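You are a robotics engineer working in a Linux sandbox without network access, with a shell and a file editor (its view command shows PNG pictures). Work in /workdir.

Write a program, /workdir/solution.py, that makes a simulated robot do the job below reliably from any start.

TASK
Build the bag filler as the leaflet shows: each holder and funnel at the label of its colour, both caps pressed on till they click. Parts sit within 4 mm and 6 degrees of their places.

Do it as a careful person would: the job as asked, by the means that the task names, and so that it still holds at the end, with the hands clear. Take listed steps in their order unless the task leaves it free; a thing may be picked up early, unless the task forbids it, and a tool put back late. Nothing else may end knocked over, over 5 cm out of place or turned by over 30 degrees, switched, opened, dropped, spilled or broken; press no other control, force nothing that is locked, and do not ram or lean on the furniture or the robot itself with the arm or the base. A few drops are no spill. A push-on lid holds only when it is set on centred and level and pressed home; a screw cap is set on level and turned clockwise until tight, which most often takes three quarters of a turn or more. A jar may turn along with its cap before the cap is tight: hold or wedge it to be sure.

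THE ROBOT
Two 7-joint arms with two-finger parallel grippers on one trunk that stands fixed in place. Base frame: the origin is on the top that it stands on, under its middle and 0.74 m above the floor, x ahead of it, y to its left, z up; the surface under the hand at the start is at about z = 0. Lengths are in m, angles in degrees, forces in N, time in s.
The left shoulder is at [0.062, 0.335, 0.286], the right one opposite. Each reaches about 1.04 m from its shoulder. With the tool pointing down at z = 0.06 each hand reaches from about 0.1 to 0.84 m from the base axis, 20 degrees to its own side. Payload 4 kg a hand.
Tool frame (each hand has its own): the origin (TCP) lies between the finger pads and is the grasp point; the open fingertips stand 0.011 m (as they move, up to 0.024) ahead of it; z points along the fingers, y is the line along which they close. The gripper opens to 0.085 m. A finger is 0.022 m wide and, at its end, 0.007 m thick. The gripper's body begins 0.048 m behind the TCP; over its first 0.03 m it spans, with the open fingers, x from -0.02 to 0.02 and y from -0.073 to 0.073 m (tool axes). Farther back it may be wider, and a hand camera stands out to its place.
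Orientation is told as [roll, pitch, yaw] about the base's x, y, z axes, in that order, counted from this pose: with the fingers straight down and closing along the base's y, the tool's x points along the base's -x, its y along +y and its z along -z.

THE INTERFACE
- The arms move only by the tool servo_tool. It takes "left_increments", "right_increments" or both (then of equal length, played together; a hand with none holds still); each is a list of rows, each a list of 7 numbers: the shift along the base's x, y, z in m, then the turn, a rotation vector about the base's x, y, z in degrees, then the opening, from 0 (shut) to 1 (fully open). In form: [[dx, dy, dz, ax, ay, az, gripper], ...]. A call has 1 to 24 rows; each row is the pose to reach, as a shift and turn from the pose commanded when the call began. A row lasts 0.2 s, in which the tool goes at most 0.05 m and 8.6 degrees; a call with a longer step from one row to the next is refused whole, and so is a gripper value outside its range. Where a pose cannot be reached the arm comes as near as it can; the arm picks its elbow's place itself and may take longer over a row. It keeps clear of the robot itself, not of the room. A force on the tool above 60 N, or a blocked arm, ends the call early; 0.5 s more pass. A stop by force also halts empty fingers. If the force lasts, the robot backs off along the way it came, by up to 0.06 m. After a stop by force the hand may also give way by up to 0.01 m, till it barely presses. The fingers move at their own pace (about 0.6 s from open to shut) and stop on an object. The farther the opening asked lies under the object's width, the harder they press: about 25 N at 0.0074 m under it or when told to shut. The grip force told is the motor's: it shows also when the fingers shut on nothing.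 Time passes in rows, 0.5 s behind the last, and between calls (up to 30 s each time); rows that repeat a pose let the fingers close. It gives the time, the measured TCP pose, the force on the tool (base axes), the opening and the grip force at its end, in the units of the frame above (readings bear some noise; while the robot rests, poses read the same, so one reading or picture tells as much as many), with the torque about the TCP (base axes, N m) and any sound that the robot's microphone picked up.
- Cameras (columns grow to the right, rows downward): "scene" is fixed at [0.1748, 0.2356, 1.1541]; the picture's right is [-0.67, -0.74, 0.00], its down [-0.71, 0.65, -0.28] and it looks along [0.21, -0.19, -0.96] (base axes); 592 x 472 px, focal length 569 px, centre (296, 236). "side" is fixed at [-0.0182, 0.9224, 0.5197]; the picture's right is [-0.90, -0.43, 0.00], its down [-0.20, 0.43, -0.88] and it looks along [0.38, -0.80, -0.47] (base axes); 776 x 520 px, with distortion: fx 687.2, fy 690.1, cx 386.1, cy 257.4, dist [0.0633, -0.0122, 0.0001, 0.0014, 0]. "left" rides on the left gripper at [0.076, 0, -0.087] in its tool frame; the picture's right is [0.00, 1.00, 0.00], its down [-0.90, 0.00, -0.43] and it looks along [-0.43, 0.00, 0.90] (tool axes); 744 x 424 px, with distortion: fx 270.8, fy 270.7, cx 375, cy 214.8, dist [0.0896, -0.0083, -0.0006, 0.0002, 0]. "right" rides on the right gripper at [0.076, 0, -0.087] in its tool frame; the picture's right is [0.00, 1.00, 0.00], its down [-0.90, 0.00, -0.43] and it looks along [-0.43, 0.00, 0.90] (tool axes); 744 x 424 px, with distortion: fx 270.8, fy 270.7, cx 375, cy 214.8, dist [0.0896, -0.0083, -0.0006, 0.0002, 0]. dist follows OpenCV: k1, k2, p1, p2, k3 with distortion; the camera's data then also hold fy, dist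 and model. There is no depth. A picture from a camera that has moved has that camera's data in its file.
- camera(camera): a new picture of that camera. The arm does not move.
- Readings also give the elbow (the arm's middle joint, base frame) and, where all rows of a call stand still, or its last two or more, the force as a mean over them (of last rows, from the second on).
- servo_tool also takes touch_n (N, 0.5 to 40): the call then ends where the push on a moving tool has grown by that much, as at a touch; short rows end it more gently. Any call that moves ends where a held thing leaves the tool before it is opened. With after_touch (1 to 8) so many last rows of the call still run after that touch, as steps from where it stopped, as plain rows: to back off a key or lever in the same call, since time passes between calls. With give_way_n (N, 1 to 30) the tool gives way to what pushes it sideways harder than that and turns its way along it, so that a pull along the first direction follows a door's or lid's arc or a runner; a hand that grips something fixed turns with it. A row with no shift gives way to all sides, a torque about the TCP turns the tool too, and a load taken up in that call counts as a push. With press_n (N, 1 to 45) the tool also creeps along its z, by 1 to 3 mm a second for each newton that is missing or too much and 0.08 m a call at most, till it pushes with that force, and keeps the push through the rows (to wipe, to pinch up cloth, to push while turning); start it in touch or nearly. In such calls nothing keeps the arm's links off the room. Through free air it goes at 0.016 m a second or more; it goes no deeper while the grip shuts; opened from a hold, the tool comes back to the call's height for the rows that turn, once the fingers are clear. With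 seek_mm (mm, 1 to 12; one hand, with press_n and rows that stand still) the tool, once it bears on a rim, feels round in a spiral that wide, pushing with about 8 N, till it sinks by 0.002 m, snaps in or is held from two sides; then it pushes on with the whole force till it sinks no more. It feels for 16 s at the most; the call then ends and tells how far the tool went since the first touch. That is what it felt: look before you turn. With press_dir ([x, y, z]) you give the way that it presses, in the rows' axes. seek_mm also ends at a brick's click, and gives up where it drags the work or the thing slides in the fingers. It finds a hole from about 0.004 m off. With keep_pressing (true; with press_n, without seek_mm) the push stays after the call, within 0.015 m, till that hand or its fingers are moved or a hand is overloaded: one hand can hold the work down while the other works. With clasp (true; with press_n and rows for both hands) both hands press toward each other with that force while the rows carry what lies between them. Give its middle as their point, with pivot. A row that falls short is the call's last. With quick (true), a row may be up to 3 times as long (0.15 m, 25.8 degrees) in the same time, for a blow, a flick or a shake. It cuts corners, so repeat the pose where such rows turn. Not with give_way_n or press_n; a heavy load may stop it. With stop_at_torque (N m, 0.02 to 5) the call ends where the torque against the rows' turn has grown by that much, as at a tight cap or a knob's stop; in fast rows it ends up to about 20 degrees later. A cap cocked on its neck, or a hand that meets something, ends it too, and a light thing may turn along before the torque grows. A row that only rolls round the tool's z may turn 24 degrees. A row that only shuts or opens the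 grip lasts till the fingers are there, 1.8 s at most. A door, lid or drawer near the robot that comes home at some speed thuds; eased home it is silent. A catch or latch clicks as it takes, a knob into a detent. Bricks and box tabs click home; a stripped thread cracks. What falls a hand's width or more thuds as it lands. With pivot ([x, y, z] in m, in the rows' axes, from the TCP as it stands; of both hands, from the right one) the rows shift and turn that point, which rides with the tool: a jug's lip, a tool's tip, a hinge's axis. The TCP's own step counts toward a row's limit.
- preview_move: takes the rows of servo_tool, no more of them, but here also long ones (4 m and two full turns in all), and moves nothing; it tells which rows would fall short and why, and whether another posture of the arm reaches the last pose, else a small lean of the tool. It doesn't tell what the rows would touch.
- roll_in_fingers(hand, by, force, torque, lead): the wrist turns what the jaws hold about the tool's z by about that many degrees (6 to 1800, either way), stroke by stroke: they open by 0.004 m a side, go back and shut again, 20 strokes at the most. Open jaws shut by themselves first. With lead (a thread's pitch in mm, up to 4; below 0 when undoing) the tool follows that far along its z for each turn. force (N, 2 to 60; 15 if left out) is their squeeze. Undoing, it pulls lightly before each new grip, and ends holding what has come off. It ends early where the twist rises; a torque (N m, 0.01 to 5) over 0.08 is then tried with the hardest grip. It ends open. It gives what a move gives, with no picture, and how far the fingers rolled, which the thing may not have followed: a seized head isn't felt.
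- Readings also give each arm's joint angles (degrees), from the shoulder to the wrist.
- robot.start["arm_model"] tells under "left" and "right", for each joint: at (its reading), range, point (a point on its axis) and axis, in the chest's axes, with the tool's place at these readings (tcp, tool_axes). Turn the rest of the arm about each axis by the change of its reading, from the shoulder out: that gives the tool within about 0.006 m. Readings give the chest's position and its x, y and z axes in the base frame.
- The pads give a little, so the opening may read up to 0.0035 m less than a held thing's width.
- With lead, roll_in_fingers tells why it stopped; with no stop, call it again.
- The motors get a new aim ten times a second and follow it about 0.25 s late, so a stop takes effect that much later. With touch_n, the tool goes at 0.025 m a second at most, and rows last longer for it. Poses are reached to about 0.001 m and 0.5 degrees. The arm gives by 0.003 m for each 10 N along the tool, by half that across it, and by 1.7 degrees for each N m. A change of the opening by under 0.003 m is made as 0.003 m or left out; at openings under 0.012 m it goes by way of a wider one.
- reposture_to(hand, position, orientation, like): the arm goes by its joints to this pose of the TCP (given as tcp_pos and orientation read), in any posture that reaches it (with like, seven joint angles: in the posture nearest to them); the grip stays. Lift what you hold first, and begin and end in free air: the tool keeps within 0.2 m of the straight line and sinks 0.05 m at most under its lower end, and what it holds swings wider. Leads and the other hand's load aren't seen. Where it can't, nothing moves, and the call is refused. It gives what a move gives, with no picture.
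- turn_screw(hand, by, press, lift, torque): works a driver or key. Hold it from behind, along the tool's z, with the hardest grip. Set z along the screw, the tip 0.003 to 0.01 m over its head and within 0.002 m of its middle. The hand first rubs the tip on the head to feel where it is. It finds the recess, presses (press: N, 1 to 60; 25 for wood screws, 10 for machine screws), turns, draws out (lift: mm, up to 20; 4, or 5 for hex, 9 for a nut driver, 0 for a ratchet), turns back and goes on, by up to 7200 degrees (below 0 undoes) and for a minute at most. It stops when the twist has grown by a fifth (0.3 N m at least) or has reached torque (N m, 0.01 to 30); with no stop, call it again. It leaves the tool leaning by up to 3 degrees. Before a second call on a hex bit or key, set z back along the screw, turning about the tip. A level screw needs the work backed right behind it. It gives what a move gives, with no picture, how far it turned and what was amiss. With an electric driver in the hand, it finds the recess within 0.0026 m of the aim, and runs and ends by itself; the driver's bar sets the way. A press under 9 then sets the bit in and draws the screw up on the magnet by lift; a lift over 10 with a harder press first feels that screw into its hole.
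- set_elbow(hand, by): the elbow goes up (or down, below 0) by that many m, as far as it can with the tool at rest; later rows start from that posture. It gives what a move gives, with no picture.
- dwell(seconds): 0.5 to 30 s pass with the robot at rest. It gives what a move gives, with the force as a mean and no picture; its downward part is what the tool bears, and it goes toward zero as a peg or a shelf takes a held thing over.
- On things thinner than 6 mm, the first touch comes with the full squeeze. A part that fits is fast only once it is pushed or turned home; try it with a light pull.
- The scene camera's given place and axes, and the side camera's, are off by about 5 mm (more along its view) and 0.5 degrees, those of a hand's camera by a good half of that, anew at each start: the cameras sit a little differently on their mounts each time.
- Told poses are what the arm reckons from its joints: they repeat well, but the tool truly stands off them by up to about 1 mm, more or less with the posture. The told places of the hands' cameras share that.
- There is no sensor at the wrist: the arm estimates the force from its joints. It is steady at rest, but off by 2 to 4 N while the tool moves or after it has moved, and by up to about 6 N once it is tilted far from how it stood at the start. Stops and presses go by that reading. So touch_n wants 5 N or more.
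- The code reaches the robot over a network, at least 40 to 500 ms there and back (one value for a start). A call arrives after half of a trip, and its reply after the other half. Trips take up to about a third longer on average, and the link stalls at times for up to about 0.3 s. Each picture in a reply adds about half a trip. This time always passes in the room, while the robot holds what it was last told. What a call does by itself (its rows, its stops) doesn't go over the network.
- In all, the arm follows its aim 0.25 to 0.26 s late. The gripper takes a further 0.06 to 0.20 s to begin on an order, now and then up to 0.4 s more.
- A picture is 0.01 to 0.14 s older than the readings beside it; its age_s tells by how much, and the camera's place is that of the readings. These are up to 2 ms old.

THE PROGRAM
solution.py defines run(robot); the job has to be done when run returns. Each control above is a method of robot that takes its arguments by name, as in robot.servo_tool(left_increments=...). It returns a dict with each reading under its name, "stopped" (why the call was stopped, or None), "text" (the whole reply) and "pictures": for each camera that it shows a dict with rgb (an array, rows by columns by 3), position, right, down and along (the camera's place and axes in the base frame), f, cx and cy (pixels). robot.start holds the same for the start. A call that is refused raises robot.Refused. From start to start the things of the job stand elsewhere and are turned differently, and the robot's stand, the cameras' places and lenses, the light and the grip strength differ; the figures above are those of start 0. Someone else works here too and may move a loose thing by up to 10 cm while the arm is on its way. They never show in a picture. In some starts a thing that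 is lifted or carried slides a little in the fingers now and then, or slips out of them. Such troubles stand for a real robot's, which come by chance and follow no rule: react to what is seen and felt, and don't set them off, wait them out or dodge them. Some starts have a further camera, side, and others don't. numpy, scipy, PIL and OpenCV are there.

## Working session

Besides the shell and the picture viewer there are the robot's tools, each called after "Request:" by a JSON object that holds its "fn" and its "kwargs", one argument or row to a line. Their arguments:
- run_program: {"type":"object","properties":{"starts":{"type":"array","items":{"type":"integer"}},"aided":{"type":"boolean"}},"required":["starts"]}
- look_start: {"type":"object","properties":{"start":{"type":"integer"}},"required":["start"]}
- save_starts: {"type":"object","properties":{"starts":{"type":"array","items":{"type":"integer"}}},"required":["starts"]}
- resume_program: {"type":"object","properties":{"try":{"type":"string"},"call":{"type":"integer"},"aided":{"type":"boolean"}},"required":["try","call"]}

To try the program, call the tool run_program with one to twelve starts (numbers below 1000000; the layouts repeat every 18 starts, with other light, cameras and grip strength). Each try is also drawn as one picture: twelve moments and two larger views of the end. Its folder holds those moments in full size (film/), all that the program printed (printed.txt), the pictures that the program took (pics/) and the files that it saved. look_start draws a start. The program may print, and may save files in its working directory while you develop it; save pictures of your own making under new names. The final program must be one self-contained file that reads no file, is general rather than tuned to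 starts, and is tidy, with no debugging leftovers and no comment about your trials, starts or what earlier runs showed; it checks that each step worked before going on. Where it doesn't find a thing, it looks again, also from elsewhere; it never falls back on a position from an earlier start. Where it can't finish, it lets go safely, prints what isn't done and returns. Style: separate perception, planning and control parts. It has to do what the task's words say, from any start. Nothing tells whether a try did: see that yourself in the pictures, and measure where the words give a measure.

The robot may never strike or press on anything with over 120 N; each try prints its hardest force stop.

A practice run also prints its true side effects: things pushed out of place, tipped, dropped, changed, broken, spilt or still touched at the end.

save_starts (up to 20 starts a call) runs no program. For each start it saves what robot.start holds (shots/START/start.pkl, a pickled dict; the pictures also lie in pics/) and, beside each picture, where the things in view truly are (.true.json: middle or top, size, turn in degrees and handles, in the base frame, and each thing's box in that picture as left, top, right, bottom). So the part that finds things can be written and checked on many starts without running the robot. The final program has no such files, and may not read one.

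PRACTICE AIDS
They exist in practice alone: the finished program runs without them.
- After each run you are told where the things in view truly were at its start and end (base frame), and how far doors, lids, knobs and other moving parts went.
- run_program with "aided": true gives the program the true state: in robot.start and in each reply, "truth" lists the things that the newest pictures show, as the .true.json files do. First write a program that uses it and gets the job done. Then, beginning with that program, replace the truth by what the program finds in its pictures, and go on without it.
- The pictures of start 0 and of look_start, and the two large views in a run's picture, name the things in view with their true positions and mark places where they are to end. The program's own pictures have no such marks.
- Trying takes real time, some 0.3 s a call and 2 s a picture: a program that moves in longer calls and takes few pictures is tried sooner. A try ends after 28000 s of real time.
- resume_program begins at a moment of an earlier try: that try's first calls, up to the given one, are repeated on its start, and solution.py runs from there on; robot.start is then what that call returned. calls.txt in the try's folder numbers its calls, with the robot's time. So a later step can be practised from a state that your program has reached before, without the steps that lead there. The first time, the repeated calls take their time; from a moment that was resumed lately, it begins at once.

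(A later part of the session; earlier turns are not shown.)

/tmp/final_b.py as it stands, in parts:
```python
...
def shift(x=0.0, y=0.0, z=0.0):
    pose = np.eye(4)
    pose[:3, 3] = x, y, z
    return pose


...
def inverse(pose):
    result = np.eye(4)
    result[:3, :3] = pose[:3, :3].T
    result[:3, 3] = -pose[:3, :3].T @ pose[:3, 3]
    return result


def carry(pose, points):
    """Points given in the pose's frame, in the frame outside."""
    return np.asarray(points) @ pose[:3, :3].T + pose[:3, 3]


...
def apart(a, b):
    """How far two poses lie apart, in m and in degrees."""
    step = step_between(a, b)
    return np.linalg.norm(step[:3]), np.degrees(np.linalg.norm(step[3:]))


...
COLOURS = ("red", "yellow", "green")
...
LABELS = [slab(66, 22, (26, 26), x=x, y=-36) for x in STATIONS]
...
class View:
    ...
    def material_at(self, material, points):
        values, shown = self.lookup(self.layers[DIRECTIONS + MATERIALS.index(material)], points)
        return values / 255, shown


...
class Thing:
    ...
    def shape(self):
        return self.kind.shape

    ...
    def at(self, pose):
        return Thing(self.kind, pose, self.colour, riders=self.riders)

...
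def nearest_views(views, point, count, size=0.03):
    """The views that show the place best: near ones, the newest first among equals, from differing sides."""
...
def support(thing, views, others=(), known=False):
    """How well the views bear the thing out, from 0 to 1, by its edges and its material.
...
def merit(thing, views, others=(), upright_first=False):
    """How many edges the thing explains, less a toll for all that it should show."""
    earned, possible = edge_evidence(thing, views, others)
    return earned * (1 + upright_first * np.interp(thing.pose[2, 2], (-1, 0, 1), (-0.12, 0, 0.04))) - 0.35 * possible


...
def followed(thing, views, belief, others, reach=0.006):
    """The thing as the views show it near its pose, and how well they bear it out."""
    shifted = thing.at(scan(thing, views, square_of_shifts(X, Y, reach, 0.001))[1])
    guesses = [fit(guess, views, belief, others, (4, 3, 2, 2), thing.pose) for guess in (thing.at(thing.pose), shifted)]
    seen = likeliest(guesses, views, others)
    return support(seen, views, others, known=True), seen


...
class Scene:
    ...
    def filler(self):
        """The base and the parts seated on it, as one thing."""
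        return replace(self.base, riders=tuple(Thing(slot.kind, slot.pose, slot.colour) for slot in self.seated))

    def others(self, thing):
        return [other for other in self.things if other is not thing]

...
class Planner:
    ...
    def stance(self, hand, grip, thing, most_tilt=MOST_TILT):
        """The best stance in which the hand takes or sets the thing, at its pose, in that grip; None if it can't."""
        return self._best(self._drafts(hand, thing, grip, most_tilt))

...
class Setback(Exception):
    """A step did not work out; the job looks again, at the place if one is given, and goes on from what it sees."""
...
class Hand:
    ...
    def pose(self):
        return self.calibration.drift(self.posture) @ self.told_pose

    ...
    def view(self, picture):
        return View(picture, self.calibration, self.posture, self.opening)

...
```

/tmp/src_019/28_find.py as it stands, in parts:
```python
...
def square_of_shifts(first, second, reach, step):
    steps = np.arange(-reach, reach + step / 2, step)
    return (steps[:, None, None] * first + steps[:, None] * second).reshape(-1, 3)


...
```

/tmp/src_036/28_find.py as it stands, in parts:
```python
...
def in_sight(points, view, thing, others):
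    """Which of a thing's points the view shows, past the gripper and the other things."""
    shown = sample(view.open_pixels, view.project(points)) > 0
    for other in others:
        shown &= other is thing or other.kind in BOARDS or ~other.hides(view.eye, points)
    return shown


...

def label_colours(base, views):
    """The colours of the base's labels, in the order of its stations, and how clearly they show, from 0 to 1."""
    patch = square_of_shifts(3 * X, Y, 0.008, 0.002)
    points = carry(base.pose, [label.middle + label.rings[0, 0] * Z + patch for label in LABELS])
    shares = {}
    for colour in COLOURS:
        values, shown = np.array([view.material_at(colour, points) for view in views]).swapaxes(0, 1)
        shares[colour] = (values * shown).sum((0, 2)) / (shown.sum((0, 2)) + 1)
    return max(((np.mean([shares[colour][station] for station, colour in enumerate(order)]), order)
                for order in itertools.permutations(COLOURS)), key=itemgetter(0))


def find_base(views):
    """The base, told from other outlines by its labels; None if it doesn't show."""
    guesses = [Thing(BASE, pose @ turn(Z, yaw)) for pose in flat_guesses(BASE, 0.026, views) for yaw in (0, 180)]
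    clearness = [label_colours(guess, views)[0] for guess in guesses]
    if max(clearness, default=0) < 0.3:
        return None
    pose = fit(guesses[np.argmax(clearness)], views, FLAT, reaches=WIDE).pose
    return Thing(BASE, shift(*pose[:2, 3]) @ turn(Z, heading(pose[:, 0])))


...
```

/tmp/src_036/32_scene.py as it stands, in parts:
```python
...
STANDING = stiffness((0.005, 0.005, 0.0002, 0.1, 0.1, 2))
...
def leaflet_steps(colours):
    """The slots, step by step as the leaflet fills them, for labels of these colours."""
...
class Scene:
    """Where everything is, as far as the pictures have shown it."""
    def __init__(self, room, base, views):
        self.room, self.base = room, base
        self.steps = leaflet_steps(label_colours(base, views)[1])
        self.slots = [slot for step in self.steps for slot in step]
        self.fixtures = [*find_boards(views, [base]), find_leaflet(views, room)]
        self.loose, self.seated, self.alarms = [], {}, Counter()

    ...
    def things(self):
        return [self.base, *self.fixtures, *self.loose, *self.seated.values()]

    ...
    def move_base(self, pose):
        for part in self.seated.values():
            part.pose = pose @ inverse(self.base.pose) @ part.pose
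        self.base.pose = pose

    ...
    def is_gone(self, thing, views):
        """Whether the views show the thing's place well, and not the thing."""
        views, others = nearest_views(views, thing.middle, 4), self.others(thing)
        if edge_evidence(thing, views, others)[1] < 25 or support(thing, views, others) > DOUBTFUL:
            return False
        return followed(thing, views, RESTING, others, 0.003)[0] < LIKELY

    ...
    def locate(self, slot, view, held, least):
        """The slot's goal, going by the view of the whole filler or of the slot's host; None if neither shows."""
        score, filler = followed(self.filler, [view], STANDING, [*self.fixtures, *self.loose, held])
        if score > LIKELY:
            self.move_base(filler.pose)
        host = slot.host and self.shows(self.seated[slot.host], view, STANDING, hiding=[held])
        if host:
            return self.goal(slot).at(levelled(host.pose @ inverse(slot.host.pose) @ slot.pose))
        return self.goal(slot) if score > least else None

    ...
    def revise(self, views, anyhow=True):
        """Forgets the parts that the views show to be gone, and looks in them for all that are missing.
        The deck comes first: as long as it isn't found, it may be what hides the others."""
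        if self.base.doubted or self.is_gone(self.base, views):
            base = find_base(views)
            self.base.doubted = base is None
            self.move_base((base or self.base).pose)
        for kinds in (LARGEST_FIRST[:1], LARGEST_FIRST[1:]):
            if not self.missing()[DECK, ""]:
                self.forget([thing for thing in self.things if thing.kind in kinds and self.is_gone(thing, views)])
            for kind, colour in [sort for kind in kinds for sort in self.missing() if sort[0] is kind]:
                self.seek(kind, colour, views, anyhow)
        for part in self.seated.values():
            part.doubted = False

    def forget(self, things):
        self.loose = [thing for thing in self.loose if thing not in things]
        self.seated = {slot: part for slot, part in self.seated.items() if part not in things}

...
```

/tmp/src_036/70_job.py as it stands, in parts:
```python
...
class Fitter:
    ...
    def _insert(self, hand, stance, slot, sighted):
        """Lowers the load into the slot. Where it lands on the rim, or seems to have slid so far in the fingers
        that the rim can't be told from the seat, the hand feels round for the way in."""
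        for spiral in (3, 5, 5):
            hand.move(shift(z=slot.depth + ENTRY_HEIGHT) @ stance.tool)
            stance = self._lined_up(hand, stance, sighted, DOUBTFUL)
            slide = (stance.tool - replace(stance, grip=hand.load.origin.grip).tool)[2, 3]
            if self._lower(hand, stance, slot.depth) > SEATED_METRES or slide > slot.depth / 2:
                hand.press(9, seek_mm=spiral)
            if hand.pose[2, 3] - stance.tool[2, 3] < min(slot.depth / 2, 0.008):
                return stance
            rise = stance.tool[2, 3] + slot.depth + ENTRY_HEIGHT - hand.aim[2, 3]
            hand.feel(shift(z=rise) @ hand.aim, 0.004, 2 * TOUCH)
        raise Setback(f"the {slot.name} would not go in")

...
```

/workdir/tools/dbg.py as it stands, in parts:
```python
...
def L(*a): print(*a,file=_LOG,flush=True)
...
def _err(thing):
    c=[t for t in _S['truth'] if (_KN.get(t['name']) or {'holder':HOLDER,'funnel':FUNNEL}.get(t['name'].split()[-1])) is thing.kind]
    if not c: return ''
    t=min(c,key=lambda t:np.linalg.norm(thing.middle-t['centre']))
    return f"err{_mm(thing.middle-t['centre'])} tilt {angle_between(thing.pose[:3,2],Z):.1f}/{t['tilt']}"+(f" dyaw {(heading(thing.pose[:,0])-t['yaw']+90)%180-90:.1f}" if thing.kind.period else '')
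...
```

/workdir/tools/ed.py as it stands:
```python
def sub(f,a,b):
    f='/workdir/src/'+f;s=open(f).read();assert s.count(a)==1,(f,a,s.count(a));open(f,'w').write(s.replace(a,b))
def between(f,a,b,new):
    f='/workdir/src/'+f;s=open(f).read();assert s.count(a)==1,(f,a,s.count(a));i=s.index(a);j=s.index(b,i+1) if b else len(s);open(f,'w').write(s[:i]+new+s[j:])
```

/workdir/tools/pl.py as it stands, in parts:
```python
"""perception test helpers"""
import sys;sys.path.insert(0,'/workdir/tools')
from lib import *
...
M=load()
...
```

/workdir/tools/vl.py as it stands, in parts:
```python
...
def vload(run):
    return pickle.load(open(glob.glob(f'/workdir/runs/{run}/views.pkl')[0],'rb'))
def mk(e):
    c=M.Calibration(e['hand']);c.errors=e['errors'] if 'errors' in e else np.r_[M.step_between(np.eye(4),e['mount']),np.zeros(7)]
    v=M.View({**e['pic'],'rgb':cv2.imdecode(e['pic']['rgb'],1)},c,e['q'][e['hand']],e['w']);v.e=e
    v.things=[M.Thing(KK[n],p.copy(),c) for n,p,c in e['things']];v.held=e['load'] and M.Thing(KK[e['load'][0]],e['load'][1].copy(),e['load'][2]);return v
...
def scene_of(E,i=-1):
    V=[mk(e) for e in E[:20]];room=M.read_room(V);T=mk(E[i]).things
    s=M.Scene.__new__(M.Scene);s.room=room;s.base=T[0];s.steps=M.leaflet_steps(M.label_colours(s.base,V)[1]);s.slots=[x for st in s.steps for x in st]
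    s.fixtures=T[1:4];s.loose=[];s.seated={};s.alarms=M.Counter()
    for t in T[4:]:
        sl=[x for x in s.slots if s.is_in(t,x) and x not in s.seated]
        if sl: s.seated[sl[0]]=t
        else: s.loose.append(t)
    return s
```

```bash
cd /workdir; export OMP_NUM_THREADS=1; cat > /tmp/e1.py <<'EOF'
import sys; sys.path.insert(0,'/workdir/tools')
from ed import *
between('28_find.py','def label_colours(base, views):','def find_base(views):','''def label_orders(base, views, others=()):
    """For each order of the colours along the base, how clearly its labels show that order, from 0 to 1."""
    patch = square_of_shifts(3 * X, Y, 0.008, 0.002)
    points = carry(base.pose, np.vstack([label.middle + label.rings[0, 0] * Z + patch for label in LABELS]))
    shown = np.reshape([in_sight(points, view, base, others) for view in views], (-1, len(LABELS), len(patch)))
    shares = {}
    for colour in COLOURS:
        values = np.reshape([view.material_at(colour, points)[0] for view in views], shown.shape)
        shares[colour] = (values * shown).sum((0, 2)) / (shown.sum((0, 2)) + 1)
    return {order: np.mean([shares[colour][station] for station, colour in enumerate(order)])
            for order in itertools.permutations(COLOURS)}


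''')
sub('28_find.py','clearness = [label_colours(guess, views)[0] for guess in guesses]','clearness = [max(label_orders(guess, views).values()) for guess in guesses]')
sub('32_scene.py','''        self.room, self.base = room, base
        self.steps = leaflet_steps(label_colours(base, views)[1])
''','''        orders = label_orders(base, views)
        self.room, self.base, self.colours = room, base, max(orders, key=orders.get)
        self.steps = leaflet_steps(self.colours)
''')
EOF
python3 /tmp/e1.py
sed -i 's/s.steps=M.leaflet_steps(M.label_colours(s.base,V)\[1\])/o=M.label_orders(mk(E[25]).things[0],V);s.colours=max(o,key=o.get);s.steps=M.leaflet_steps(s.colours)/' tools/vl.py
head -20 tools/pl.py
cat > tools/t_c.py <<'EOF'
from vl import *
import sys,time
for run in sys.argv[1:]:
    E=vload(run);s=scene_of(E,30);print(run,s.colours,len(E))
    for i,e in enumerate(E):
        if e['tag']!='_lined_up': continue
        v=mk(e);base=v.things[0]
        if np.linalg.norm(v.eye-base.middle)>0.42: continue
        oth=v.things+[v.held]
        row=[]
        for d in (0,-0.096,-0.08,0.08,0.096):
            o=M.label_orders(base.at(base.pose@M.shift(d)),[v],oth);row.append('%.2f/%.2f'%(o[s.colours],max(o.values())-o[s.colours]))
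        print(i,v.held.kind.name,v.held.colour,*row)
EOF
cd tools; time python3 t_c.py 032_start52 032_start55
```

```text
"""perception test helpers"""
import sys;sys.path.insert(0,'/workdir/tools')
from lib import *
import cv2,time,glob
from mont import mont
M=load()
KN={'filler base':'BASE','funnel deck':'DECK','locking cap':'CAP','upright':'UPRIGHT','stopper':'STOPPER','funnel board':'FUNNEL_BOARD','filler frame board':'FRAME_BOARD','filler leaflet':'LEAFLET'}
def kind_of(t): return getattr(M,KN.get(t['name']) or t['name'].split()[-1].upper())
def views_of(path):
    L=pickle.load(open(path,'rb'));mounts={h:np.eye(4) for h in M.HANDS};V=[]
    for e in L:
        if e['hand'] not in mounts: continue
        v=M.View(e['pic'],mounts[e['hand']],e['w'][e['hand']]);v.tag=e['tag'];v.hand=e['hand'];v.truth=e['truth'];V.append(v)
    return V,mounts
def all_truth(V):
    a={}
    for v in V:
        for t in v.truth or []: a[t['name'],tuple(t['centre'])]=t
    return list(a.values())
def tthing(t):
032_start52 ('red', 'yellow', 'green') 171
33 holder yellow 0.58/0.00 0.00/0.49 0.00/0.58 0.00/0.32 0.00/0.32
34 holder yellow 0.58/0.00 0.00/0.45 0.00/0.58 0.00/0.31 0.00/0.30
48 holder red 0.25/0.00 0.00/0.20 0.00/0.25 0.00/0.00 0.00/0.03
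49 holder red 0.50/0.00 0.00/0.18 0.00/0.24 0.00/0.26 0.00/0.21
53 holder green 0.51/0.00 0.00/0.26 0.00/0.23 0.16/0.35 0.09/0.34
54 holder green 0.51/0.00 0.00/0.25 0.00/0.22 0.00/0.51 0.00/0.43
62 upright brown 0.85/0.00 0.00/0.44 0.00/0.59 0.01/0.56 0.00/0.49
63 upright brown 0.87/0.00 0.00/0.43 0.00/0.58 0.00/0.59 0.00/0.50
102 upright brown 0.23/0.00 0.00/0.00 0.00/0.00 0.00/0.23 0.00/0.17
103 upright brown 0.23/0.00 0.00/0.00 0.00/0.00 0.00/0.23 0.00/0.16
111 deck  0.49/0.00 0.00/0.16 0.00/0.22 0.00/0.28 0.00/0.24
112 deck  0.51/0.00 0.00/0.16 0.00/0.23 0.00/0.28 0.00/0.26
113 deck  0.53/0.00 0.00/0.22 0.00/0.26 0.00/0.27 0.00/0.25
121 cap black 0.76/0.00 0.00/0.21 0.00/0.49 0.00/0.55 0.00/0.41
122 cap black 0.39/0.00 0.00/0.22 0.00/0.24 0.00/0.39 0.00/0.37
126 cap black 0.70/0.00 0.00/0.41 0.00/0.54 0.00/0.45 0.00/0.22
127 cap black 0.46/0.00 0.00/0.37 0.00/0.46 0.00/0.26 0.00/0.23
135 funnel green 0.00/0.00 0.00/0.00 0.00/0.00 0.00/0.00 0.00/0.00
136 funnel green 0.14/0.00 0.00/0.14 0.00/0.14 0.00/0.14 0.00/0.15
140 funnel red 0.53/0.00 0.00/0.19 0.00/0.26 0.00/0.27 0.00/0.38
141 funnel red 0.49/0.00 0.00/0.24 0.00/0.23 0.00/0.27 0.00/0.24
145 funnel yellow 0.00/0.00 0.00/0.00 0.00/0.00 0.00/0.00 0.00/0.00
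146 funnel yellow 0.00/0.00 0.00/0.00 0.00/0.00 0.00/0.00 0.00/0.00
154 stopper white 0.00/0.00 0.00/0.00 0.00/0.00 0.00/0.00 0.00/0.00
155 stopper white 0.00/0.00 0.00/0.00 0.00/0.00 0.00/0.00 0.00/0.00
159 stopper white 0.00/0.00 0.00/0.00 0.00/0.00 0.00/0.00 0.00/0.00
160 stopper white 0.00/0.00 0.00/0.00 0.00/0.00 0.00/0.00 0.00/0.00
164 stopper white 0.00/0.00 0.00/0.00 0.00/0.00 0.00/0.00 0.00/0.00
165 stopper white 0.27/0.00 0.00/0.19 0.00/0.27 0.00/0.00 0.00/0.00
032_start55 ('red', 'yellow', 'green') 126
32 holder yellow 0.62/0.00 0.00/0.32 0.00/0.33 0.00/0.62 0.00/0.53
33 holder yellow 0.63/0.00 0.00/0.32 0.00/0.32 0.00/0.63 0.00/0.53
37 holder red 0.79/0.00 0.00/0.45 0.00/0.58 0.00/0.54 0.00/0.26
38 holder red 0.60/0.00 0.00/0.51 0.00/0.60 0.00/0.32 0.00/0.25
42 holder green 0.57/0.00 0.00/0.28 0.00/0.29 0.00/0.28 0.00/0.21
43 holder green 0.29/0.00 0.00/0.00 0.00/0.00 0.00/0.29 0.01/0.21
44 holder green 0.27/0.00 0.00/0.00 0.00/0.00 0.00/0.27 0.00/0.21
52 upright brown 0.78/0.00 0.00/0.43 0.00/0.54 0.00/0.51 0.00/0.39
53 upright brown 0.78/0.00 0.00/0.47 0.00/0.54 0.00/0.52 0.00/0.40
57 upright brown 0.86/0.00 0.00/0.45 0.00/0.57 0.00/0.61 0.00/0.48
58 upright brown 0.88/0.00 0.00/0.46 0.00/0.59 0.00/0.62 0.00/0.49
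66 deck  0.48/0.00 0.00/0.19 0.00/0.23 0.00/0.25 0.00/0.22
67 deck  0.47/0.00 0.00/0.17 0.00/0.22 0.00/0.25 0.00/0.22
68 deck  0.39/0.00 0.00/0.17 0.00/0.17 0.00/0.21 0.00/0.20
76 cap black 0.89/0.00 0.00/0.53 0.00/0.61 0.00/0.60 0.00/0.46
77 cap black 0.88/0.00 0.00/0.53 0.00/0.61 0.00/0.59 0.00/0.46
81 cap black 0.89/0.00 0.00/0.46 0.00/0.58 0.00/0.64 0.00/0.56
82 cap black 0.89/0.00 0.00/0.50 0.00/0.58 0.00/0.63 0.01/0.51
90 funnel green 0.88/0.00 0.00/0.50 0.00/0.58 0.00/0.58 0.01/0.43
91 funnel green 0.87/0.00 0.00/0.49 0.00/0.57 0.00/0.58 0.01/0.44
95 funnel red 0.92/0.00 0.00/0.50 0.00/0.61 0.00/0.64 0.01/0.50
96 funnel red 0.91/0.00 0.00/0.51 0.00/0.61 0.00/0.63 0.01/0.49
100 funnel yellow 0.30/0.00 0.00/0.32 0.00/0.30 0.00/0.30 0.00/0.00
101 funnel yellow 0.30/0.00 0.00/0.30 0.00/0.30 0.00/0.30 0.00/0.00
109 stopper white 0.00/0.00 0.00/0.00 0.00/0.00 0.00/0.00 0.00/0.00
110 stopper white 0.00/0.00 0.00/0.00 0.00/0.00 0.00/0.00 0.00/0.00
114 stopper white 0.00/0.00 0.00/0.00 0.00/0.00 0.00/0.00 0.00/0.00
115 stopper white 0.00/0.00 0.00/0.00 0.00/0.00 0.00/0.00 0.00/0.00
119 stopper white 0.00/0.00 0.00/0.00 0.00/0.00 0.00/0.00 0.00/0.00
120 stopper white 0.00/0.00 0.00/0.00 0.00/0.00 0.00/0.00 0.00/0.00
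real	0m13.291s
user	0m12.126s
sys	0m1.061s
```

```bash
cd /workdir; export OMP_NUM_THREADS=1; cat > tools/t_c.py <<'EOF'
from vl import *
import sys,time
for run in sys.argv[1:]:
    E=vload(run);print(run,len(E))
    for i,e in enumerate(E):
        if e['tag']!='_lined_up' or E[i-1]['tag']=='_lined_up': continue
        s=scene_of(E,i);v=mk(e)
        if np.linalg.norm(v.eye-s.base.middle)>0.42: continue
        row=[]
        for d in (0,0.012,-0.012,0.03,-0.05,0.08,-0.08,0.096):
            f=s.filler.at(s.base.pose@M.shift(d));sc,seen=M.followed(f,[v],M.STANDING,[*s.fixtures,*s.loose,v.held])
            row.append('%.2f(%3.0f)'%(sc,1e3*(M.inverse(s.base.pose)@seen.pose)[0,3]))
        print(i,v.held.kind.name[:4],*row)
EOF
cd tools; time python3 t_c.py 032_start52 032_start55
```

```text
032_start52 171
33 hold 0.75(  0) 0.56( 13) 0.58(-12) 0.53( 25) 0.62(-53) 0.49( 80) 0.75(-80) 0.39( 91)
48 hold 0.64(  0) 0.46( 13) 0.50( -6) 0.45( 22) 0.52(-53) 0.33( 80) 0.53(-80) 0.29( 96)
53 hold 0.69(  0) 0.58(  6) 0.61( -4) 0.50( 31) 0.53(-49) 0.67( 80) 0.56(-79) 0.49( 91)
62 upri 0.64( -0) 0.44(  5) 0.48( -4) 0.41( 30) 0.38(-50) 0.55( 80) 0.50(-80) 0.40( 89)
102 upri 0.69(  0) 0.54(  4) 0.51( -5) 0.44( 30) 0.36(-50) 0.54( 80) 0.27(-77) 0.43( 98)
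111 deck 0.72( -0) 0.57(  5) 0.56( -5) 0.52( 30) 0.39(-48) 0.65( 80) 0.45(-80) 0.53( 89)
121 cap 0.67(  0) 0.49(  5) 0.48( -6) 0.40( 30) 0.36(-50) 0.50( 80) 0.42(-80) 0.41( 89)
126 cap 0.67( -1) 0.51(  4) 0.53( -4) 0.39( 26) 0.40(-58) 0.41( 80) 0.50(-81) 0.30( 96)
135 funn 0.71(  0) 0.60(  4) 0.56( -6) 0.50( 30) 0.50(-52) 0.67( 80) 0.64(-80) 0.54( 88)
140 funn 0.63(  1) 0.43(  5) 0.45( -5) 0.31( 30) 0.31(-50) 0.35( 80) 0.31(-80) 0.31( 90)
145 funn 0.73(  0) 0.46(  5) 0.48( -4) 0.32( 30) 0.40(-50) 0.35( 80) 0.39(-80) 0.38( 97)
154 stop 0.66( -0) 0.45(  4) 0.43( -4) 0.37( 22) 0.32(-50) 0.44( 79) 0.43(-80) 0.30( 89)
159 stop 0.68(  0) 0.42(  5) 0.41( -4) 0.32( 27) 0.30(-50) 0.40( 80) 0.43(-80) 0.27( 90)
164 stop 0.77(  0) 0.36(  5) 0.35( -4) 0.29( 30) 0.27(-47) 0.66( 80) 0.50(-80) 0.28( 96)
032_start55 126
32 hold 0.81(  0) 0.60( 14) 0.58(-14) 0.63( 30) 0.46(-53) 0.80( 80) 0.51(-80) 0.65( 94)
37 hold 0.63(  0) 0.50(  9) 0.48( -4) 0.46( 30) 0.41(-48) 0.56( 80) 0.52(-80) 0.49( 89)
42 hold 0.65( -0) 0.47(  6) 0.45( -5) 0.39( 32) 0.43(-48) 0.45( 80) 0.43(-71) 0.35( 96)
52 upri 0.59( -0) 0.42(  3) 0.37( -5) 0.32( 30) 0.35(-50) 0.42( 80) 0.52(-80) 0.26( 88)
57 upri 0.66(  0) 0.42(  4) 0.46( -4) 0.39( 30) 0.33(-49) 0.59( 80) 0.42(-80) 0.40( 89)
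66 deck 0.70( -0) 0.51( 12) 0.55( -5) 0.47( 34) 0.33(-50) 0.65( 80) 0.42(-79) 0.47( 89)
76 cap 0.63( -1) 0.41(  4) 0.53( -3) 0.36( 30) 0.36(-50) 0.38( 80) 0.41(-80) 0.30( 96)
81 cap 0.68(  1) 0.64(  3) 0.49( -5) 0.38( 30) 0.36(-43) 0.49( 82) 0.40(-79) 0.37( 88)
90 funn 0.62(  0) 0.41(  3) 0.45( -3) 0.34( 30) 0.32(-50) 0.36( 80) 0.39(-80) 0.26( 88)
95 funn 0.66(  0) 0.47(  4) 0.46( -4) 0.33( 30) 0.31(-57) 0.40( 80) 0.32(-80) 0.36( 89)
100 funn 0.75(  0) 0.57(  3) 0.48( -7) 0.45( 22) 0.41(-57) 0.47( 73) 0.41(-80) 0.43( 88)
109 stop 0.76(  1) 0.55(  3) 0.48( -5) 0.41( 26) 0.43(-57) 0.70( 81) 0.57(-79) 0.44( 88)
114 stop 0.74(  0) 0.46(  3) 0.44( -4) 0.35( 22) 0.32(-43) 0.59( 80) 0.52(-80) 0.40( 88)
119 stop 0.72( -0) 0.52(  3) 0.51( -4) 0.39( 23) 0.43(-48) 0.38( 80) 0.52(-81) 0.31( 88)
real	3m5.789s
user	3m3.174s
sys	0m2.763s
```

```bash
cd /workdir; export OMP_NUM_THREADS=1; cp /tmp/src_036/*.py src/; grep -n "def square_of_shifts" -A6 src/*.py; cat > /tmp/e1.py <<'EOF'
import sys; sys.path.insert(0,'/workdir/tools')
from ed import *
between('28_find.py','def label_colours(base, views):','    shares = {}\n','''def label_points(base, slide=0.0):
    """For each of the base's labels, points spread over it, or over the place that far along the base."""
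    patch = square_of_shifts(3.5 * X, Y, 0.008, 0.002) + slide * X
    return carry(base.pose, [label.middle + label.rings[0, 0] * Z + patch for label in LABELS])


def label_colours(base, views):
    """The colours of the base's labels, in the order of its stations, and how clearly they show, from 0 to 1."""
    points = label_points(base)
''')
sub('28_find.py','''    points = label_points(base)
    shares = {}
''','''    points, shares = label_points(base), {}
''')
sub('28_find.py','def find_base(views):','''def has_slid(base, colours, views, others):
    """Whether the views show the labels further along the base; its edges hardly tell one station from the next."""
    places = np.stack([label_points(base, slide) for slide in np.linspace(-0.1, 0.1, 21)], 1)
    shares = np.zeros(places.shape[1])
    for view, (colour, points) in itertools.product(views, zip(colours, places.reshape(len(colours), -1, 3))):
        values = view.material_at(colour, points)[0] * in_sight(points, view, base, others)
        shares += values.reshape(len(shares), -1).mean(1)
    return shares.max() > 1.25 * shares[len(shares) // 2] + 0.15


def find_base(views):''')
sub('32_scene.py','''        self.room, self.base = room, base
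        self.steps = leaflet_steps(label_colours(base, views)[1])
''','''        self.room, self.base, self.colours = room, base, label_colours(base, views)[1]
        self.steps = leaflet_steps(self.colours)
''')
EOF
python3 /tmp/e1.py
sed -i 's/o=M.label_orders(mk(E\[25\]).things\[0\],V);s.colours=max(o,key=o.get)/s.colours=M.label_colours(mk(E[25]).things[0],V)[1]/' tools/vl.py
cat > tools/t_c.py <<'EOF'
from vl import *
import sys,time,collections
D=(0,0.012,-0.02,0.03,-0.05,0.08,-0.08,0.096)
for run in sys.argv[1:]:
    E=vload(run);s=scene_of(E,30);cnt=collections.defaultdict(lambda:np.zeros(len(D)+1,int));t0=time.time()
    for i,e in enumerate(E):
        if e['tag']!='_lined_up': continue
        v=mk(e);base=v.things[0]
        if np.linalg.norm(v.eye-base.middle)>0.42: continue
        r=[M.has_slid(base.at(base.pose@M.shift(d)),s.colours,[v],v.things[1:]+[v.held]) for d in D]
        cnt[v.held.kind.name]+=r+[1]
        if r[0]: print('FALSE ALARM',run,i)
    print(run,s.colours,{k[:4]:''.join('%x'%min(x,15) for x in c) for k,c in cnt.items()},round(time.time()-t0))
EOF
cd tools; time python3 t_c.py $(cd ../runs; ls -d 032* 035*)
```

```text
src/00_head.py:101:def square_of_shifts(first, second, reach, step):
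src/00_head.py-102-    steps = np.arange(-reach, reach + step / 2, step)
src/00_head.py-103-    return (steps[:, None, None] * first + steps[:, None] * second).reshape(-1, 3)
src/00_head.py-104-
src/00_head.py-105-
src/00_head.py-106-def cube_of_shifts(reach, step):
src/00_head.py-107-    return np.array(list(itertools.product(np.arange(-reach, reach + step / 2, step), repeat=3)))
032_start52 ('red', 'yellow', 'green') {'hold': '013666666', 'upri': '002244444', 'deck': '000333333', 'cap': '001344444', 'funn': '000222226', 'stop': '000111116'} 22
032_start53 ('red', 'yellow', 'green') {'hold': '022646666', 'upri': '002244444', 'deck': '010333333', 'cap': '001222224', 'funn': '012646656', 'stop': '002222226'} 19
032_start54 ('red', 'yellow', 'green') {'hold': '014345556', 'upri': '002344444', 'deck': '002233333', 'cap': '002244444', 'funn': '005466666', 'stop': '004444446'} 11
032_start55 ('red', 'yellow', 'green') {'hold': '007477777', 'upri': '004444444', 'deck': '010333333', 'cap': '004444444', 'funn': '014646666', 'stop': '000000006'} 13
032_start56 ('red', 'yellow', 'green') {'hold': '006888888', 'upri': '002344444', 'deck': '000333333', 'cap': '002122224', 'funn': '004244436', 'stop': '000000006'} 20
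032_start65 ('red', 'yellow', 'green') {'hold': '004545556', 'upri': '002344444', 'deck': '000222222'} 5
035_start52 ('red', 'yellow', 'green') {'hold': '014566666', 'upri': '002344444', 'deck': '002333333', 'cap': '002344444', 'funn': '001334446', 'stop': '000111116'} 16
035_start54 ('red', 'yellow', 'green') {'hold': '024445556', 'upri': '002244444', 'deck': '001133333', 'cap': '001333335'} 6
035_start56 ('red', 'yellow', 'green') {'hold': '005666666', 'upri': '000333333'} 4
035_start57 ('red', 'yellow', 'green') {'hold': '006777777', 'upri': '012244444', 'deck': '012333333', 'cap': '002233334', 'funn': '004444446', 'stop': '002222226'} 12
real	2m36.200s
user	2m32.615s
sys	0m3.426s
```

```bash
cd /workdir; export OMP_NUM_THREADS=1; cat > tools/t_c.py <<'EOF'
from vl import *
import sys,time,collections,itertools
for run in sys.argv[1:]:
    E=vload(run);print(run)
    for tag,g in itertools.groupby(range(len(E)),key=lambda i:E[i]['tag']):
        g=list(g)
        if tag!='views_from' or g[0]<5: continue
        s=scene_of(E,g[0]);V=[mk(E[i]) for i in g[:20]];t0=time.time()
        near=M.nearest_views(V,s.base.middle,4,0.1);oth=[*s.fixtures,*s.loose]
        f=M.find_base(V);t1=time.time()-t0
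        sup=[M.support(s.filler.at(s.base.pose@M.shift(d)),near,oth) for d in (0,0.015,0.08)]
        mer=[M.merit(s.filler.at(s.base.pose@M.shift(d)),near,oth) for d in (0,0.015,0.08,-0.08)]
        sl=[int(M.has_slid(s.base.at(s.base.pose@M.shift(d)),s.colours,near,s.others(s.base))) for d in (0,0.015,0.03,0.08,-0.08)]
        print(g[0],len(g),'seated',len(s.seated),'found',f and '%.1f/%.1f m%.0f'%(*(np.array(M.apart(f.pose,s.base.pose))*[1e3,1]),M.merit(s.filler.at(f.pose),near,oth)),'sup',np.round(sup,2),'merit',np.round(mer),sl,'%.1fs'%t1)
EOF
cd tools; time python3 t_c.py 032_start52 032_start53 035_start52 035_start57
```

```text
032_start52
27 4 seated 0 found 149.0/0.2 m0 sup [0. 0. 0.] merit [0. 0. 0. 0.] [0, 0, 0, 0, 0] 1.4s
38 3 seated 1 found 157.8/1.1 m0 sup [0. 0. 0.] merit [0. 0. 0. 0.] [0, 0, 0, 0, 0] 1.3s
43 3 seated 1 found 1.1/0.2 m89 sup [0.65 0.37 0.27] merit [ 95.   9. -39.  26.] [0, 0, 1, 1, 1] 1.1s
56 4 seated 3 found 0.5/0.3 m934 sup [0.71 0.45 0.56] merit [932. 253. 467. 483.] [0, 0, 1, 1, 1] 1.7s
67 25 seated 4 found 0.4/0.3 m1001 sup [0.69 0.41 0.46] merit [989. 155. 261. 384.] [0, 1, 1, 1, 1] 4.3s
96 4 seated 4 found None sup [0. 0. 0.] merit [0. 0. 0. 0.] [0, 0, 0, 0, 0] 1.0s
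105 4 seated 5 found 0.8/0.5 m1246 sup [0.67 0.38 0.46] merit [1064.   98.  340.  379.] [0, 0, 1, 1, 1] 1.4s
115 4 seated 6 found None sup [0.7  0.45 0.53] merit [995. 288. 461. 533.] [0, 0, 1, 1, 1] 1.1s
129 4 seated 8 found None sup [0.71 0.44 0.51] merit [1046.  276.  432.  570.] [0, 0, 1, 1, 1] 1.1s
148 4 seated 11 found None sup [0.69 0.38 0.52] merit [1405.  131.  607.  813.] [0, 0, 1, 1, 1] 1.1s
167 4 seated 14 found None sup [0.72 0.36 0.54] merit [1761.   66.  794. 1039.] [0, 0, 1, 1, 1] 1.1s
032_start53
41 4 seated 3 found 0.5/0.3 m964 sup [0.71 0.46 0.54] merit [923. 276. 464. 508.] [0, 0, 1, 1, 1] 1.0s
52 15 seated 4 found None sup [0.76 0.41 0.39] merit [530.  74.  45.  83.] [0, 0, 1, 1, 1] 1.8s
71 4 seated 4 found None sup [0. 0. 0.] merit [0. 0. 0. 0.] [0, 0, 0, 0, 0] 0.7s
77 25 seated 4 found 0.7/0.3 m1060 sup [0.71 0.39 0.46] merit [1017.  109.  312.  274.] [0, 1, 1, 1, 1] 4.1s
107 4 seated 5 found 2.3/0.3 m1272 sup [0.63 0.39 0.43] merit [930. 129. 257. 300.] [0, 0, 1, 1, 1] 1.3s
117 4 seated 6 found None sup [0.74 0.46 0.55] merit [1094.  324.  565.  490.] [0, 0, 1, 1, 1] 0.7s
131 8 seated 8 found 0.3/0.3 m1255 sup [0.74 0.45 0.54] merit [1180.  296.  559.  445.] [0, 0, 1, 1, 1] 1.5s
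153 4 seated 10 found None sup [0. 0. 0.] merit [0. 0. 0. 0.] [0, 0, 0, 0, 0] 0.8s
159 7 seated 10 found 1.7/1.6 m29 sup [0.72 0.45 0.38] merit [128.  35.  14.  39.] [0, 0, 1, 1, 1] 1.2s
170 4 seated 10 found None sup [0. 0. 0.] merit [0. 0. 0. 0.] [0, 0, 0, 0, 0] 0.7s
179 4 seated 11 found None sup [0.73 0.37 0.56] merit [1573.   73.  833.  704.] [0, 0, 1, 1, 1] 0.7s
198 8 seated 14 found None sup [0.74 0.36 0.59] merit [1878.   50. 1100.  822.] [0, 0, 1, 1, 1] 1.2s
035_start52
42 21 seated 2 found 0.2/0.0 m834 sup [0.72 0.45 0.47] merit [814. 230. 234. 370.] [0, 0, 1, 1, 1] 5.0s
65 3 seated 2 found 0.2/0.0 m453 sup [0.69 0.4  0.44] merit [456.  65. 112. 149.] [0, 1, 1, 1, 1] 0.9s
73 4 seated 3 found 0.5/0.0 m866 sup [0.69 0.45 0.56] merit [873. 255. 470. 478.] [0, 0, 1, 1, 1] 1.0s
87 4 seated 5 found 0.3/0.1 m1132 sup [0.7  0.4  0.47] merit [1155.  168.  377.  440.] [0, 0, 1, 1, 1] 1.1s
93 7 seated 5 found 0.1/0.1 m887 sup [0.68 0.38 0.46] merit [906.  89. 279. 339.] [0, 0, 1, 1, 1] 1.4s
106 4 seated 6 found None sup [0.73 0.45 0.54] merit [1066.  280.  493.  565.] [0, 1, 1, 1, 1] 0.7s
120 4 seated 8 found None sup [0.72 0.45 0.5 ] merit [1124.  297.  436.  589.] [0, 0, 1, 1, 1] 0.7s
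126 7 seated 8 found 0.3/0.4 m530 sup [0.64 0.37 0.45] merit [782.  52. 300. 301.] [0, 0, 1, 1, 1] 2.0s
140 3 seated 9 found None sup [0.73 0.4  0.67] merit [314.  43. 257.  22.] [0, 0, 0, 1, 1] 0.9s
148 8 seated 10 found 1.2/0.4 m821 sup [0.59 0.33 0.44] merit [613. -43. 225. 242.] [0, 0, 0, 1, 1] 2.2s
161 4 seated 11 found None sup [0.67 0.37 0.52] merit [1312.   85.  614.  685.] [0, 0, 1, 1, 1] 1.1s
180 4 seated 14 found None sup [0.71 0.36 0.54] merit [1754.   51.  797. 1008.] [0, 0, 1, 1, 1] 1.0s
035_start57
33 7 seated 1 found 0.6/0.6 m348 sup [0.66 0.41 0.38] merit [591. 124.  50. 100.] [0, 0, 1, 1, 1] 1.4s
47 7 seated 2 found 0.5/0.1 m617 sup [0.67 0.45 0.51] merit [622. 194. 240. 220.] [0, 1, 1, 1, 1] 1.4s
58 4 seated 2 found None sup [0. 0. 0.] merit [0. 0. 0. 0.] [0, 0, 0, 0, 0] 0.8s
68 4 seated 3 found 1.7/0.1 m1035 sup [0.71 0.47 0.53] merit [913. 311. 444. 534.] [0, 0, 1, 1, 1] 1.0s
79 7 seated 4 found 0.7/0.3 m916 sup [0.71 0.41 0.44] merit [726. 115. 198. 364.] [0, 0, 1, 1, 1] 1.4s
91 4 seated 5 found 0.5/0.2 m1353 sup [0.75 0.45 0.49] merit [1301.  321.  461.  571.] [0, 0, 1, 1, 1] 0.9s
97 3 seated 5 found 1.4/0.1 m565 sup [0.72 0.39 0.46] merit [467.  53. 134. 114.] [0, 0, 1, 1, 1] 0.8s
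106 4 seated 6 found 0.5/0.1 m1136 sup [0.78 0.49 0.54] merit [1153.  375.  522.  595.] [0, 0, 1, 1, 1] 0.9s
117 3 seated 7 found 0.5/0.3 m266 sup [0.77 0.4  0.51] merit [260.  33. 107. 105.] [0, 0, 1, 1, 1] 0.8s
125 4 seated 8 found 0.9/0.4 m998 sup [0.76 0.47 0.53] merit [1122.  341.  509.  579.] [0, 0, 1, 1, 1] 1.0s
136 7 seated 9 found 0.6/0.4 m867 sup [0.7  0.42 0.44] merit [801. 149. 180. 146.] [0, 0, 1, 1, 1] 1.6s
144 4 seated 9 found None sup [0. 0. 0.] merit [0. 0. 0. 0.] [0, 0, 0, 0, 0] 0.7s
155 3 seated 10 found 95.1/2.9 m-49 sup [0.65 0.34 0.58] merit [113.  -1.  82.  19.] [0, 0, 0, 0, 0] 0.9s
163 8 seated 11 found None sup [0.77 0.41 0.58] merit [1661.  220.  875.  932.] [0, 0, 1, 1, 1] 1.1s
173 7 seated 11 found 283.5/84.4 m-52 sup [0.63 0.38 0.48] merit [750.  97. 341. 353.] [0, 0, 0, 1, 1] 1.2s
189 4 seated 12 found None sup [0. 0. 0.] merit [0. 0. 0. 0.] [0, 0, 0, 0, 0] 0.7s
202 4 seated 13 found None sup [0. 0. 0.] merit [0. 0. 0. 0.] [0, 0, 0, 0, 0] 0.7s
208 7 seated 13 found 34.1/0.5 m-401 sup [0.66 0.36 0.53] merit [890.  41. 544. 480.] [0, 0, 0, 1, 1] 1.5s
220 4 seated 14 found 1.1/0.6 m1091 sup [0.76 0.37 0.57] merit [1876.   88.  937. 1165.] [0, 0, 1, 1, 1] 1.2s
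real	5m30.599s
user	5m22.803s
sys	0m8.217s
```

```bash
cd /workdir; ls runs/037_start68 runs/037_start68/film | head -40; for d in runs/02[2-9]* runs/03[2-7]*; do [ -f $d/printed.txt ] && grep -H "not as it was\|not where it was\|been moved" $d/printed.txt | sed 's#runs/##; s#/printed.txt:Setback##' | uniq -c | head -3; done
```

```text
runs/037_start68:
calls.txt
film
film.png
pics
printed.txt
solution.py

runs/037_start68/film:
00_0s.png
01_57s.png
02_145s.png
03_275s.png
04_437s.png
05_683s.png
06_1043s.png
07_1285s.png
08_1598s.png
09_1973s.png
10_2426s.png
11_2920s.png
      1 022_start26: something near the holder seems to have been moved.
      1 023_start35: the cap is not as it was seen before.
      1 023_start35: something near the funnel seems to have been moved.
      1 023_start38: something near the deck seems to have been moved.
      2 023_start39: something near the holder seems to have been moved.
      2 023_start39: something near the stopper seems to have been moved.
      1 024_start42: the holder is not as it was seen before.
      1 026_start49: the place for the yellow holder is not where it was.
      1 032_start52: something near the holder seems to have been moved.
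      1 032_start56: something near the deck seems to have been moved.
      1 035_start54: the place for the second cap is not where it was.
      1 035_start57: the funnel is not as it was seen before.
      1 036_start63: the holder is not as it was seen before.
      1 037_start66: the holder is not as it was seen before.
      2 037_start68: the place for the yellow holder is not where it was.
      8 037_start68: the place for the green holder is not where it was.
```

```bash
cd /workdir; export OMP_NUM_THREADS=1; cat > /tmp/e1.py <<'EOF'
import sys; sys.path.insert(0,'/workdir/tools')
from ed import *
sub('32_scene.py','''        score, filler = followed(self.filler, [view], STANDING, [*self.fixtures, *self.loose, held])
''','''        if has_slid(self.base, self.colours, [view], [*self.things, held]):
            return None
        score, filler = followed(self.filler, [view], STANDING, [*self.fixtures, *self.loose, held])
''')
sub('32_scene.py','''        if self.base.doubted or self.is_gone(self.base, views):
            base = find_base(views)
            self.base.doubted = base is None
            self.move_base((base or self.base).pose)
''','''        self.follow_base(views)
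''')
sub('32_scene.py','''    def forget(self, things):''','''    def follow_base(self, views):
        """Moves the filler to where the views show it better. It is in doubt if they only show that it has left."""
        base, others = find_base(views), [*self.fixtures, *self.loose]
        worth = merit(self.filler.at(base.pose), views, others) if base else 0
        if worth > 0 and worth > merit(self.filler, views, others):
            self.move_base(base.pose)
        views = nearest_views(views, self.base.middle, 4)
        self.base.doubted = worth <= 0 and (
            self.is_gone(self.base, views) or has_slid(self.base, self.colours, views, self.things))

    def forget(self, things):''')
sub('70_job.py','''raise Setback(f"the {slot.name} would not go in")''','''raise Setback(f"the {slot.name} would not go in", stance.thing.middle)''')
EOF
python3 /tmp/e1.py
cat >> tools/dbg.py <<'EOF'
_fb=Scene.follow_base
def _fb2(s,views):
    t0=time.process_time();p=s.base.pose.copy();_fb(s,views);L('BASE moved %.1f mm %.1f deg'%(apart(p,s.base.pose)[0]*1e3,apart(p,s.base.pose)[1]),'doubted',s.base.doubted,len(views),'views',_err(s.base),'cpu %.0f'%(time.process_time()-t0))
Scene.follow_base=_fb2
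_hs=has_slid
def has_slid(*a):
    r=_hs(*a)
    if r: L('SLID')
    return r
EOF
tools/build.sh; diff -r /tmp/src_036 src; grep -n "class Setback" -A8 src/*.py; grep -n "def viewpoints" -A16 src/*.py
```

```text
2894 solution.py
diff -r /tmp/src_036/28_find.py src/28_find.py
289a290,295
> def label_points(base, slide=0.0):
>     """For each of the base's labels, points spread over it, or over the place that far along the base."""
>     patch = square_of_shifts(3.5 * X, Y, 0.008, 0.002) + slide * X
>     return carry(base.pose, [label.middle + label.rings[0, 0] * Z + patch for label in LABELS])
> 
> 
292,294c298
<     patch = square_of_shifts(3 * X, Y, 0.008, 0.002)
<     points = carry(base.pose, [label.middle + label.rings[0, 0] * Z + patch for label in LABELS])
<     shares = {}
---
>     points, shares = label_points(base), {}
299a304,313
> 
> 
> def has_slid(base, colours, views, others):
>     """Whether the views show the labels further along the base; its edges hardly tell one station from the next."""
>     places = np.stack([label_points(base, slide) for slide in np.linspace(-0.1, 0.1, 21)], 1)
>     shares = np.zeros(places.shape[1])
>     for view, (colour, points) in itertools.product(views, zip(colours, places.reshape(len(colours), -1, 3))):
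>         values = view.material_at(colour, points)[0] * in_sight(points, view, base, others)
>         shares += values.reshape(len(shares), -1).mean(1)
>     return shares.max() > 1.25 * shares[len(shares) // 2] + 0.15
diff -r /tmp/src_036/32_scene.py src/32_scene.py
104,105c104,105
<         self.room, self.base = room, base
<         self.steps = leaflet_steps(label_colours(base, views)[1])
---
>         self.room, self.base, self.colours = room, base, label_colours(base, views)[1]
>         self.steps = leaflet_steps(self.colours)
183a184,185
>         if has_slid(self.base, self.colours, [view], [*self.things, held]):
>             return None
238,241c240
<         if self.base.doubted or self.is_gone(self.base, views):
<             base = find_base(views)
<             self.base.doubted = base is None
<             self.move_base((base or self.base).pose)
---
>         self.follow_base(views)
248a248,257
> 
>     def follow_base(self, views):
>         """Moves the filler to where the views show it better. It is in doubt if they only show that it has left."""
>         base, others = find_base(views), [*self.fixtures, *self.loose]
>         worth = merit(self.filler.at(base.pose), views, others) if base else 0
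>         if worth > 0 and worth > merit(self.filler, views, others):
>             self.move_base(base.pose)
>         views = nearest_views(views, self.base.middle, 4)
>         self.base.doubted = worth <= 0 and (
>             self.is_gone(self.base, views) or has_slid(self.base, self.colours, views, self.things))
diff -r /tmp/src_036/70_job.py src/70_job.py
284c284
<         raise Setback(f"the {slot.name} would not go in")
---
>         raise Setback(f"the {slot.name} would not go in", stance.thing.middle)
src/60_hand.py:7:class Setback(Exception):
src/60_hand.py-8-    """A step did not work out; the job looks again, at the place if one is given, and goes on from what it sees."""
src/60_hand.py-9-
src/60_hand.py-10-    def __init__(self, reason, place=None):
src/60_hand.py-11-        super().__init__(reason)
src/60_hand.py-12-        self.place = place
src/60_hand.py-13-
src/60_hand.py-14-
src/60_hand.py-15-class Defeat(Exception):
src/50_plan.py:358:def viewpoints(target, distances, bearing):
src/50_plan.py-359-    """Tool poses from which the hand's camera sees the target, from about that bearing; the best first."""
src/50_plan.py-360-    sight = carry(CAMERA_MOUNT @ turn(X, 10), Z) - CAMERA_MOUNT[:3, 3]
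src/50_plan.py-361-    choices = sorted(itertools.product(distances, (0, 20, -20, 40, -40), (10, 0, 25, -15)),
src/50_plan.py-362-                     key=lambda choice: 300 * choice[0] + abs(choice[1]) + abs(choice[2] - 10))
src/50_plan.py-363-    return [shift(*target) @ turn(Z, bearing + 180 + aside) @ turn(Y, -lean) @ TOOL_DOWN
src/50_plan.py-364-            @ shift(*-(CAMERA_MOUNT[:3, 3] + distance * sight)) for distance, aside, lean in choices]
```

Request:
{"fn": "run_program", "kwargs": {
  "starts": [68,49]
}}

```text
start 68: the program ran to its end; ended at 1538 s after 691 calls; force stops 0; side effects: none; picture: runs/038_start68/film.png
truly, at the start (base frame, m): filler base middle [0.324, 0.136, 0.013], turned 14.0 degrees; upright middle [0.39, 0.581, 0.078], turned -84.0 degrees; upright middle [0.397, 0.506, 0.078], turned -84.0 degrees; funnel deck middle [0.338, 0.395, 0.021], turned 6.0 degrees; red bag holder middle [0.197, -0.319, 0.034], turned 130.0 degrees; red funnel middle [0.445, -0.21, 0.05], turned -90.0 degrees; stopper middle [0.265, -0.308, 0.047], turned -113.0 degrees; yellow bag holder middle [0.229, -0.085, 0.034], turned 38.0 degrees; yellow funnel middle [0.383, -0.287, 0.05], turned 171.0 degrees; stopper middle [0.589, -0.189, 0.013], turned -54.0 degrees; green bag holder middle [0.221, -0.228, 0.034], turned -123.0 degrees; green funnel middle [0.445, -0.122, 0.05], turned -90.0 degrees; stopper middle [0.296, -0.186, 0.047], turned -42.0 degrees; locking cap middle [0.202, 0.579, 0.018], turned 109.0 degrees; locking cap middle [0.328, 0.526, 0.018], turned 158.0 degrees; funnel board middle [0.35, -0.211, 0.012], turned -90.0 degrees
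truly, at the end (base frame, m): filler base middle [0.324, 0.136, 0.013], turned 14.0 degrees; upright middle [0.19, 0.101, 0.076], turned -166.0 degrees; upright middle [0.458, 0.171, 0.076], turned -166.0 degrees; funnel deck middle [0.324, 0.136, 0.129], turned 14.0 degrees; red bag holder middle [0.246, 0.116, 0.044], turned -165.0 degrees; red funnel middle [0.247, 0.117, 0.132], turned -30.0 degrees; stopper middle [0.325, 0.136, 0.16], turned -56.0 degrees; yellow bag holder middle [0.324, 0.137, 0.044], turned 15.0 degrees; yellow funnel middle [0.325, 0.136, 0.132], turned -143.0 degrees; stopper middle [0.403, 0.155, 0.16], turned -97.0 degrees; green bag holder middle [0.402, 0.156, 0.044], turned -166.0 degrees; green funnel middle [0.402, 0.156, 0.132], turned -70.0 degrees; stopper middle [0.247, 0.117, 0.16], turned -17.0 degrees; locking cap middle [0.19, 0.101, 0.144], turned -19.0 degrees; locking cap middle [0.458, 0.171, 0.144], turned 111.0 degrees; filler frame board middle [0.329, 0.479, 0.011], turned -84.0 degrees
Setback: the stopper isn't between the fingers.
The bag filler is built.
calls 691 views 147 cpu 274 real 884 MB 358

start 49: the program ran to its end; ended at 1821 s after 742 calls; force stops 0; side effects: none; picture: runs/038_start49/film.png
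truly, at the start (base frame, m): filler base middle [0.285, 0.113, 0.013], turned 178.0 degrees; upright middle [0.361, 0.539, 0.078], turned -91.0 degrees; upright middle [0.359, 0.464, 0.078], turned -91.0 degrees; funnel deck middle [0.287, 0.36, 0.021], turned -1.0 degrees; red bag holder middle [0.157, -0.382, 0.032], turned 144.0 degrees; red funnel middle [0.484, -0.225, 0.023], turned 149.0 degrees; stopper middle [0.28, -0.176, 0.047], turned -33.0 degrees; yellow bag holder middle [0.156, -0.13, 0.034], turned 148.0 degrees; yellow funnel middle [0.35, -0.332, 0.05], turned 155.0 degrees; stopper middle [0.256, -0.267, 0.047], turned 94.0 degrees; green bag holder middle [0.133, -0.254, 0.034], turned 18.0 degrees; green funnel middle [0.376, -0.145, 0.05], turned -89.0 degrees; stopper middle [0.226, -0.345, 0.047], turned -25.0 degrees; locking cap middle [0.132, 0.56, 0.018], turned 113.0 degrees; locking cap middle [0.188, 0.419, 0.018], turned 179.0 degrees; funnel board middle [0.282, -0.234, 0.012], turned -89.0 degrees
truly, at the end (base frame, m): filler base middle [0.285, 0.113, 0.013], turned 178.0 degrees; upright middle [0.147, 0.118, 0.076], turned 178.0 degrees; upright middle [0.423, 0.106, 0.076], turned 178.0 degrees; funnel deck middle [0.285, 0.113, 0.129], turned -3.0 degrees; red bag holder middle [0.364, 0.11, 0.044], turned -2.0 degrees; red funnel middle [0.366, 0.109, 0.132], turned -18.0 degrees; stopper middle [0.285, 0.113, 0.16], turned -5.0 degrees; yellow bag holder middle [0.285, 0.112, 0.044], turned 178.0 degrees; yellow funnel middle [0.286, 0.112, 0.132], turned -151.0 degrees; stopper middle [0.206, 0.116, 0.16], turned 149.0 degrees; green bag holder middle [0.205, 0.116, 0.044], turned -3.0 degrees; green funnel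 middle [0.206, 0.117, 0.132], turned -48.0 degrees; stopper middle [0.366, 0.109, 0.16], turned 36.0 degrees; locking cap middle [0.423, 0.106, 0.144], turned 4.0 degrees; locking cap middle [0.147, 0.118, 0.144], turned 80.0 degrees; filler frame board middle [0.289, 0.445, 0.011], turned -91.0 degrees
The bag filler is built.
calls 742 views 137 cpu 296 real 993 MB 356
```

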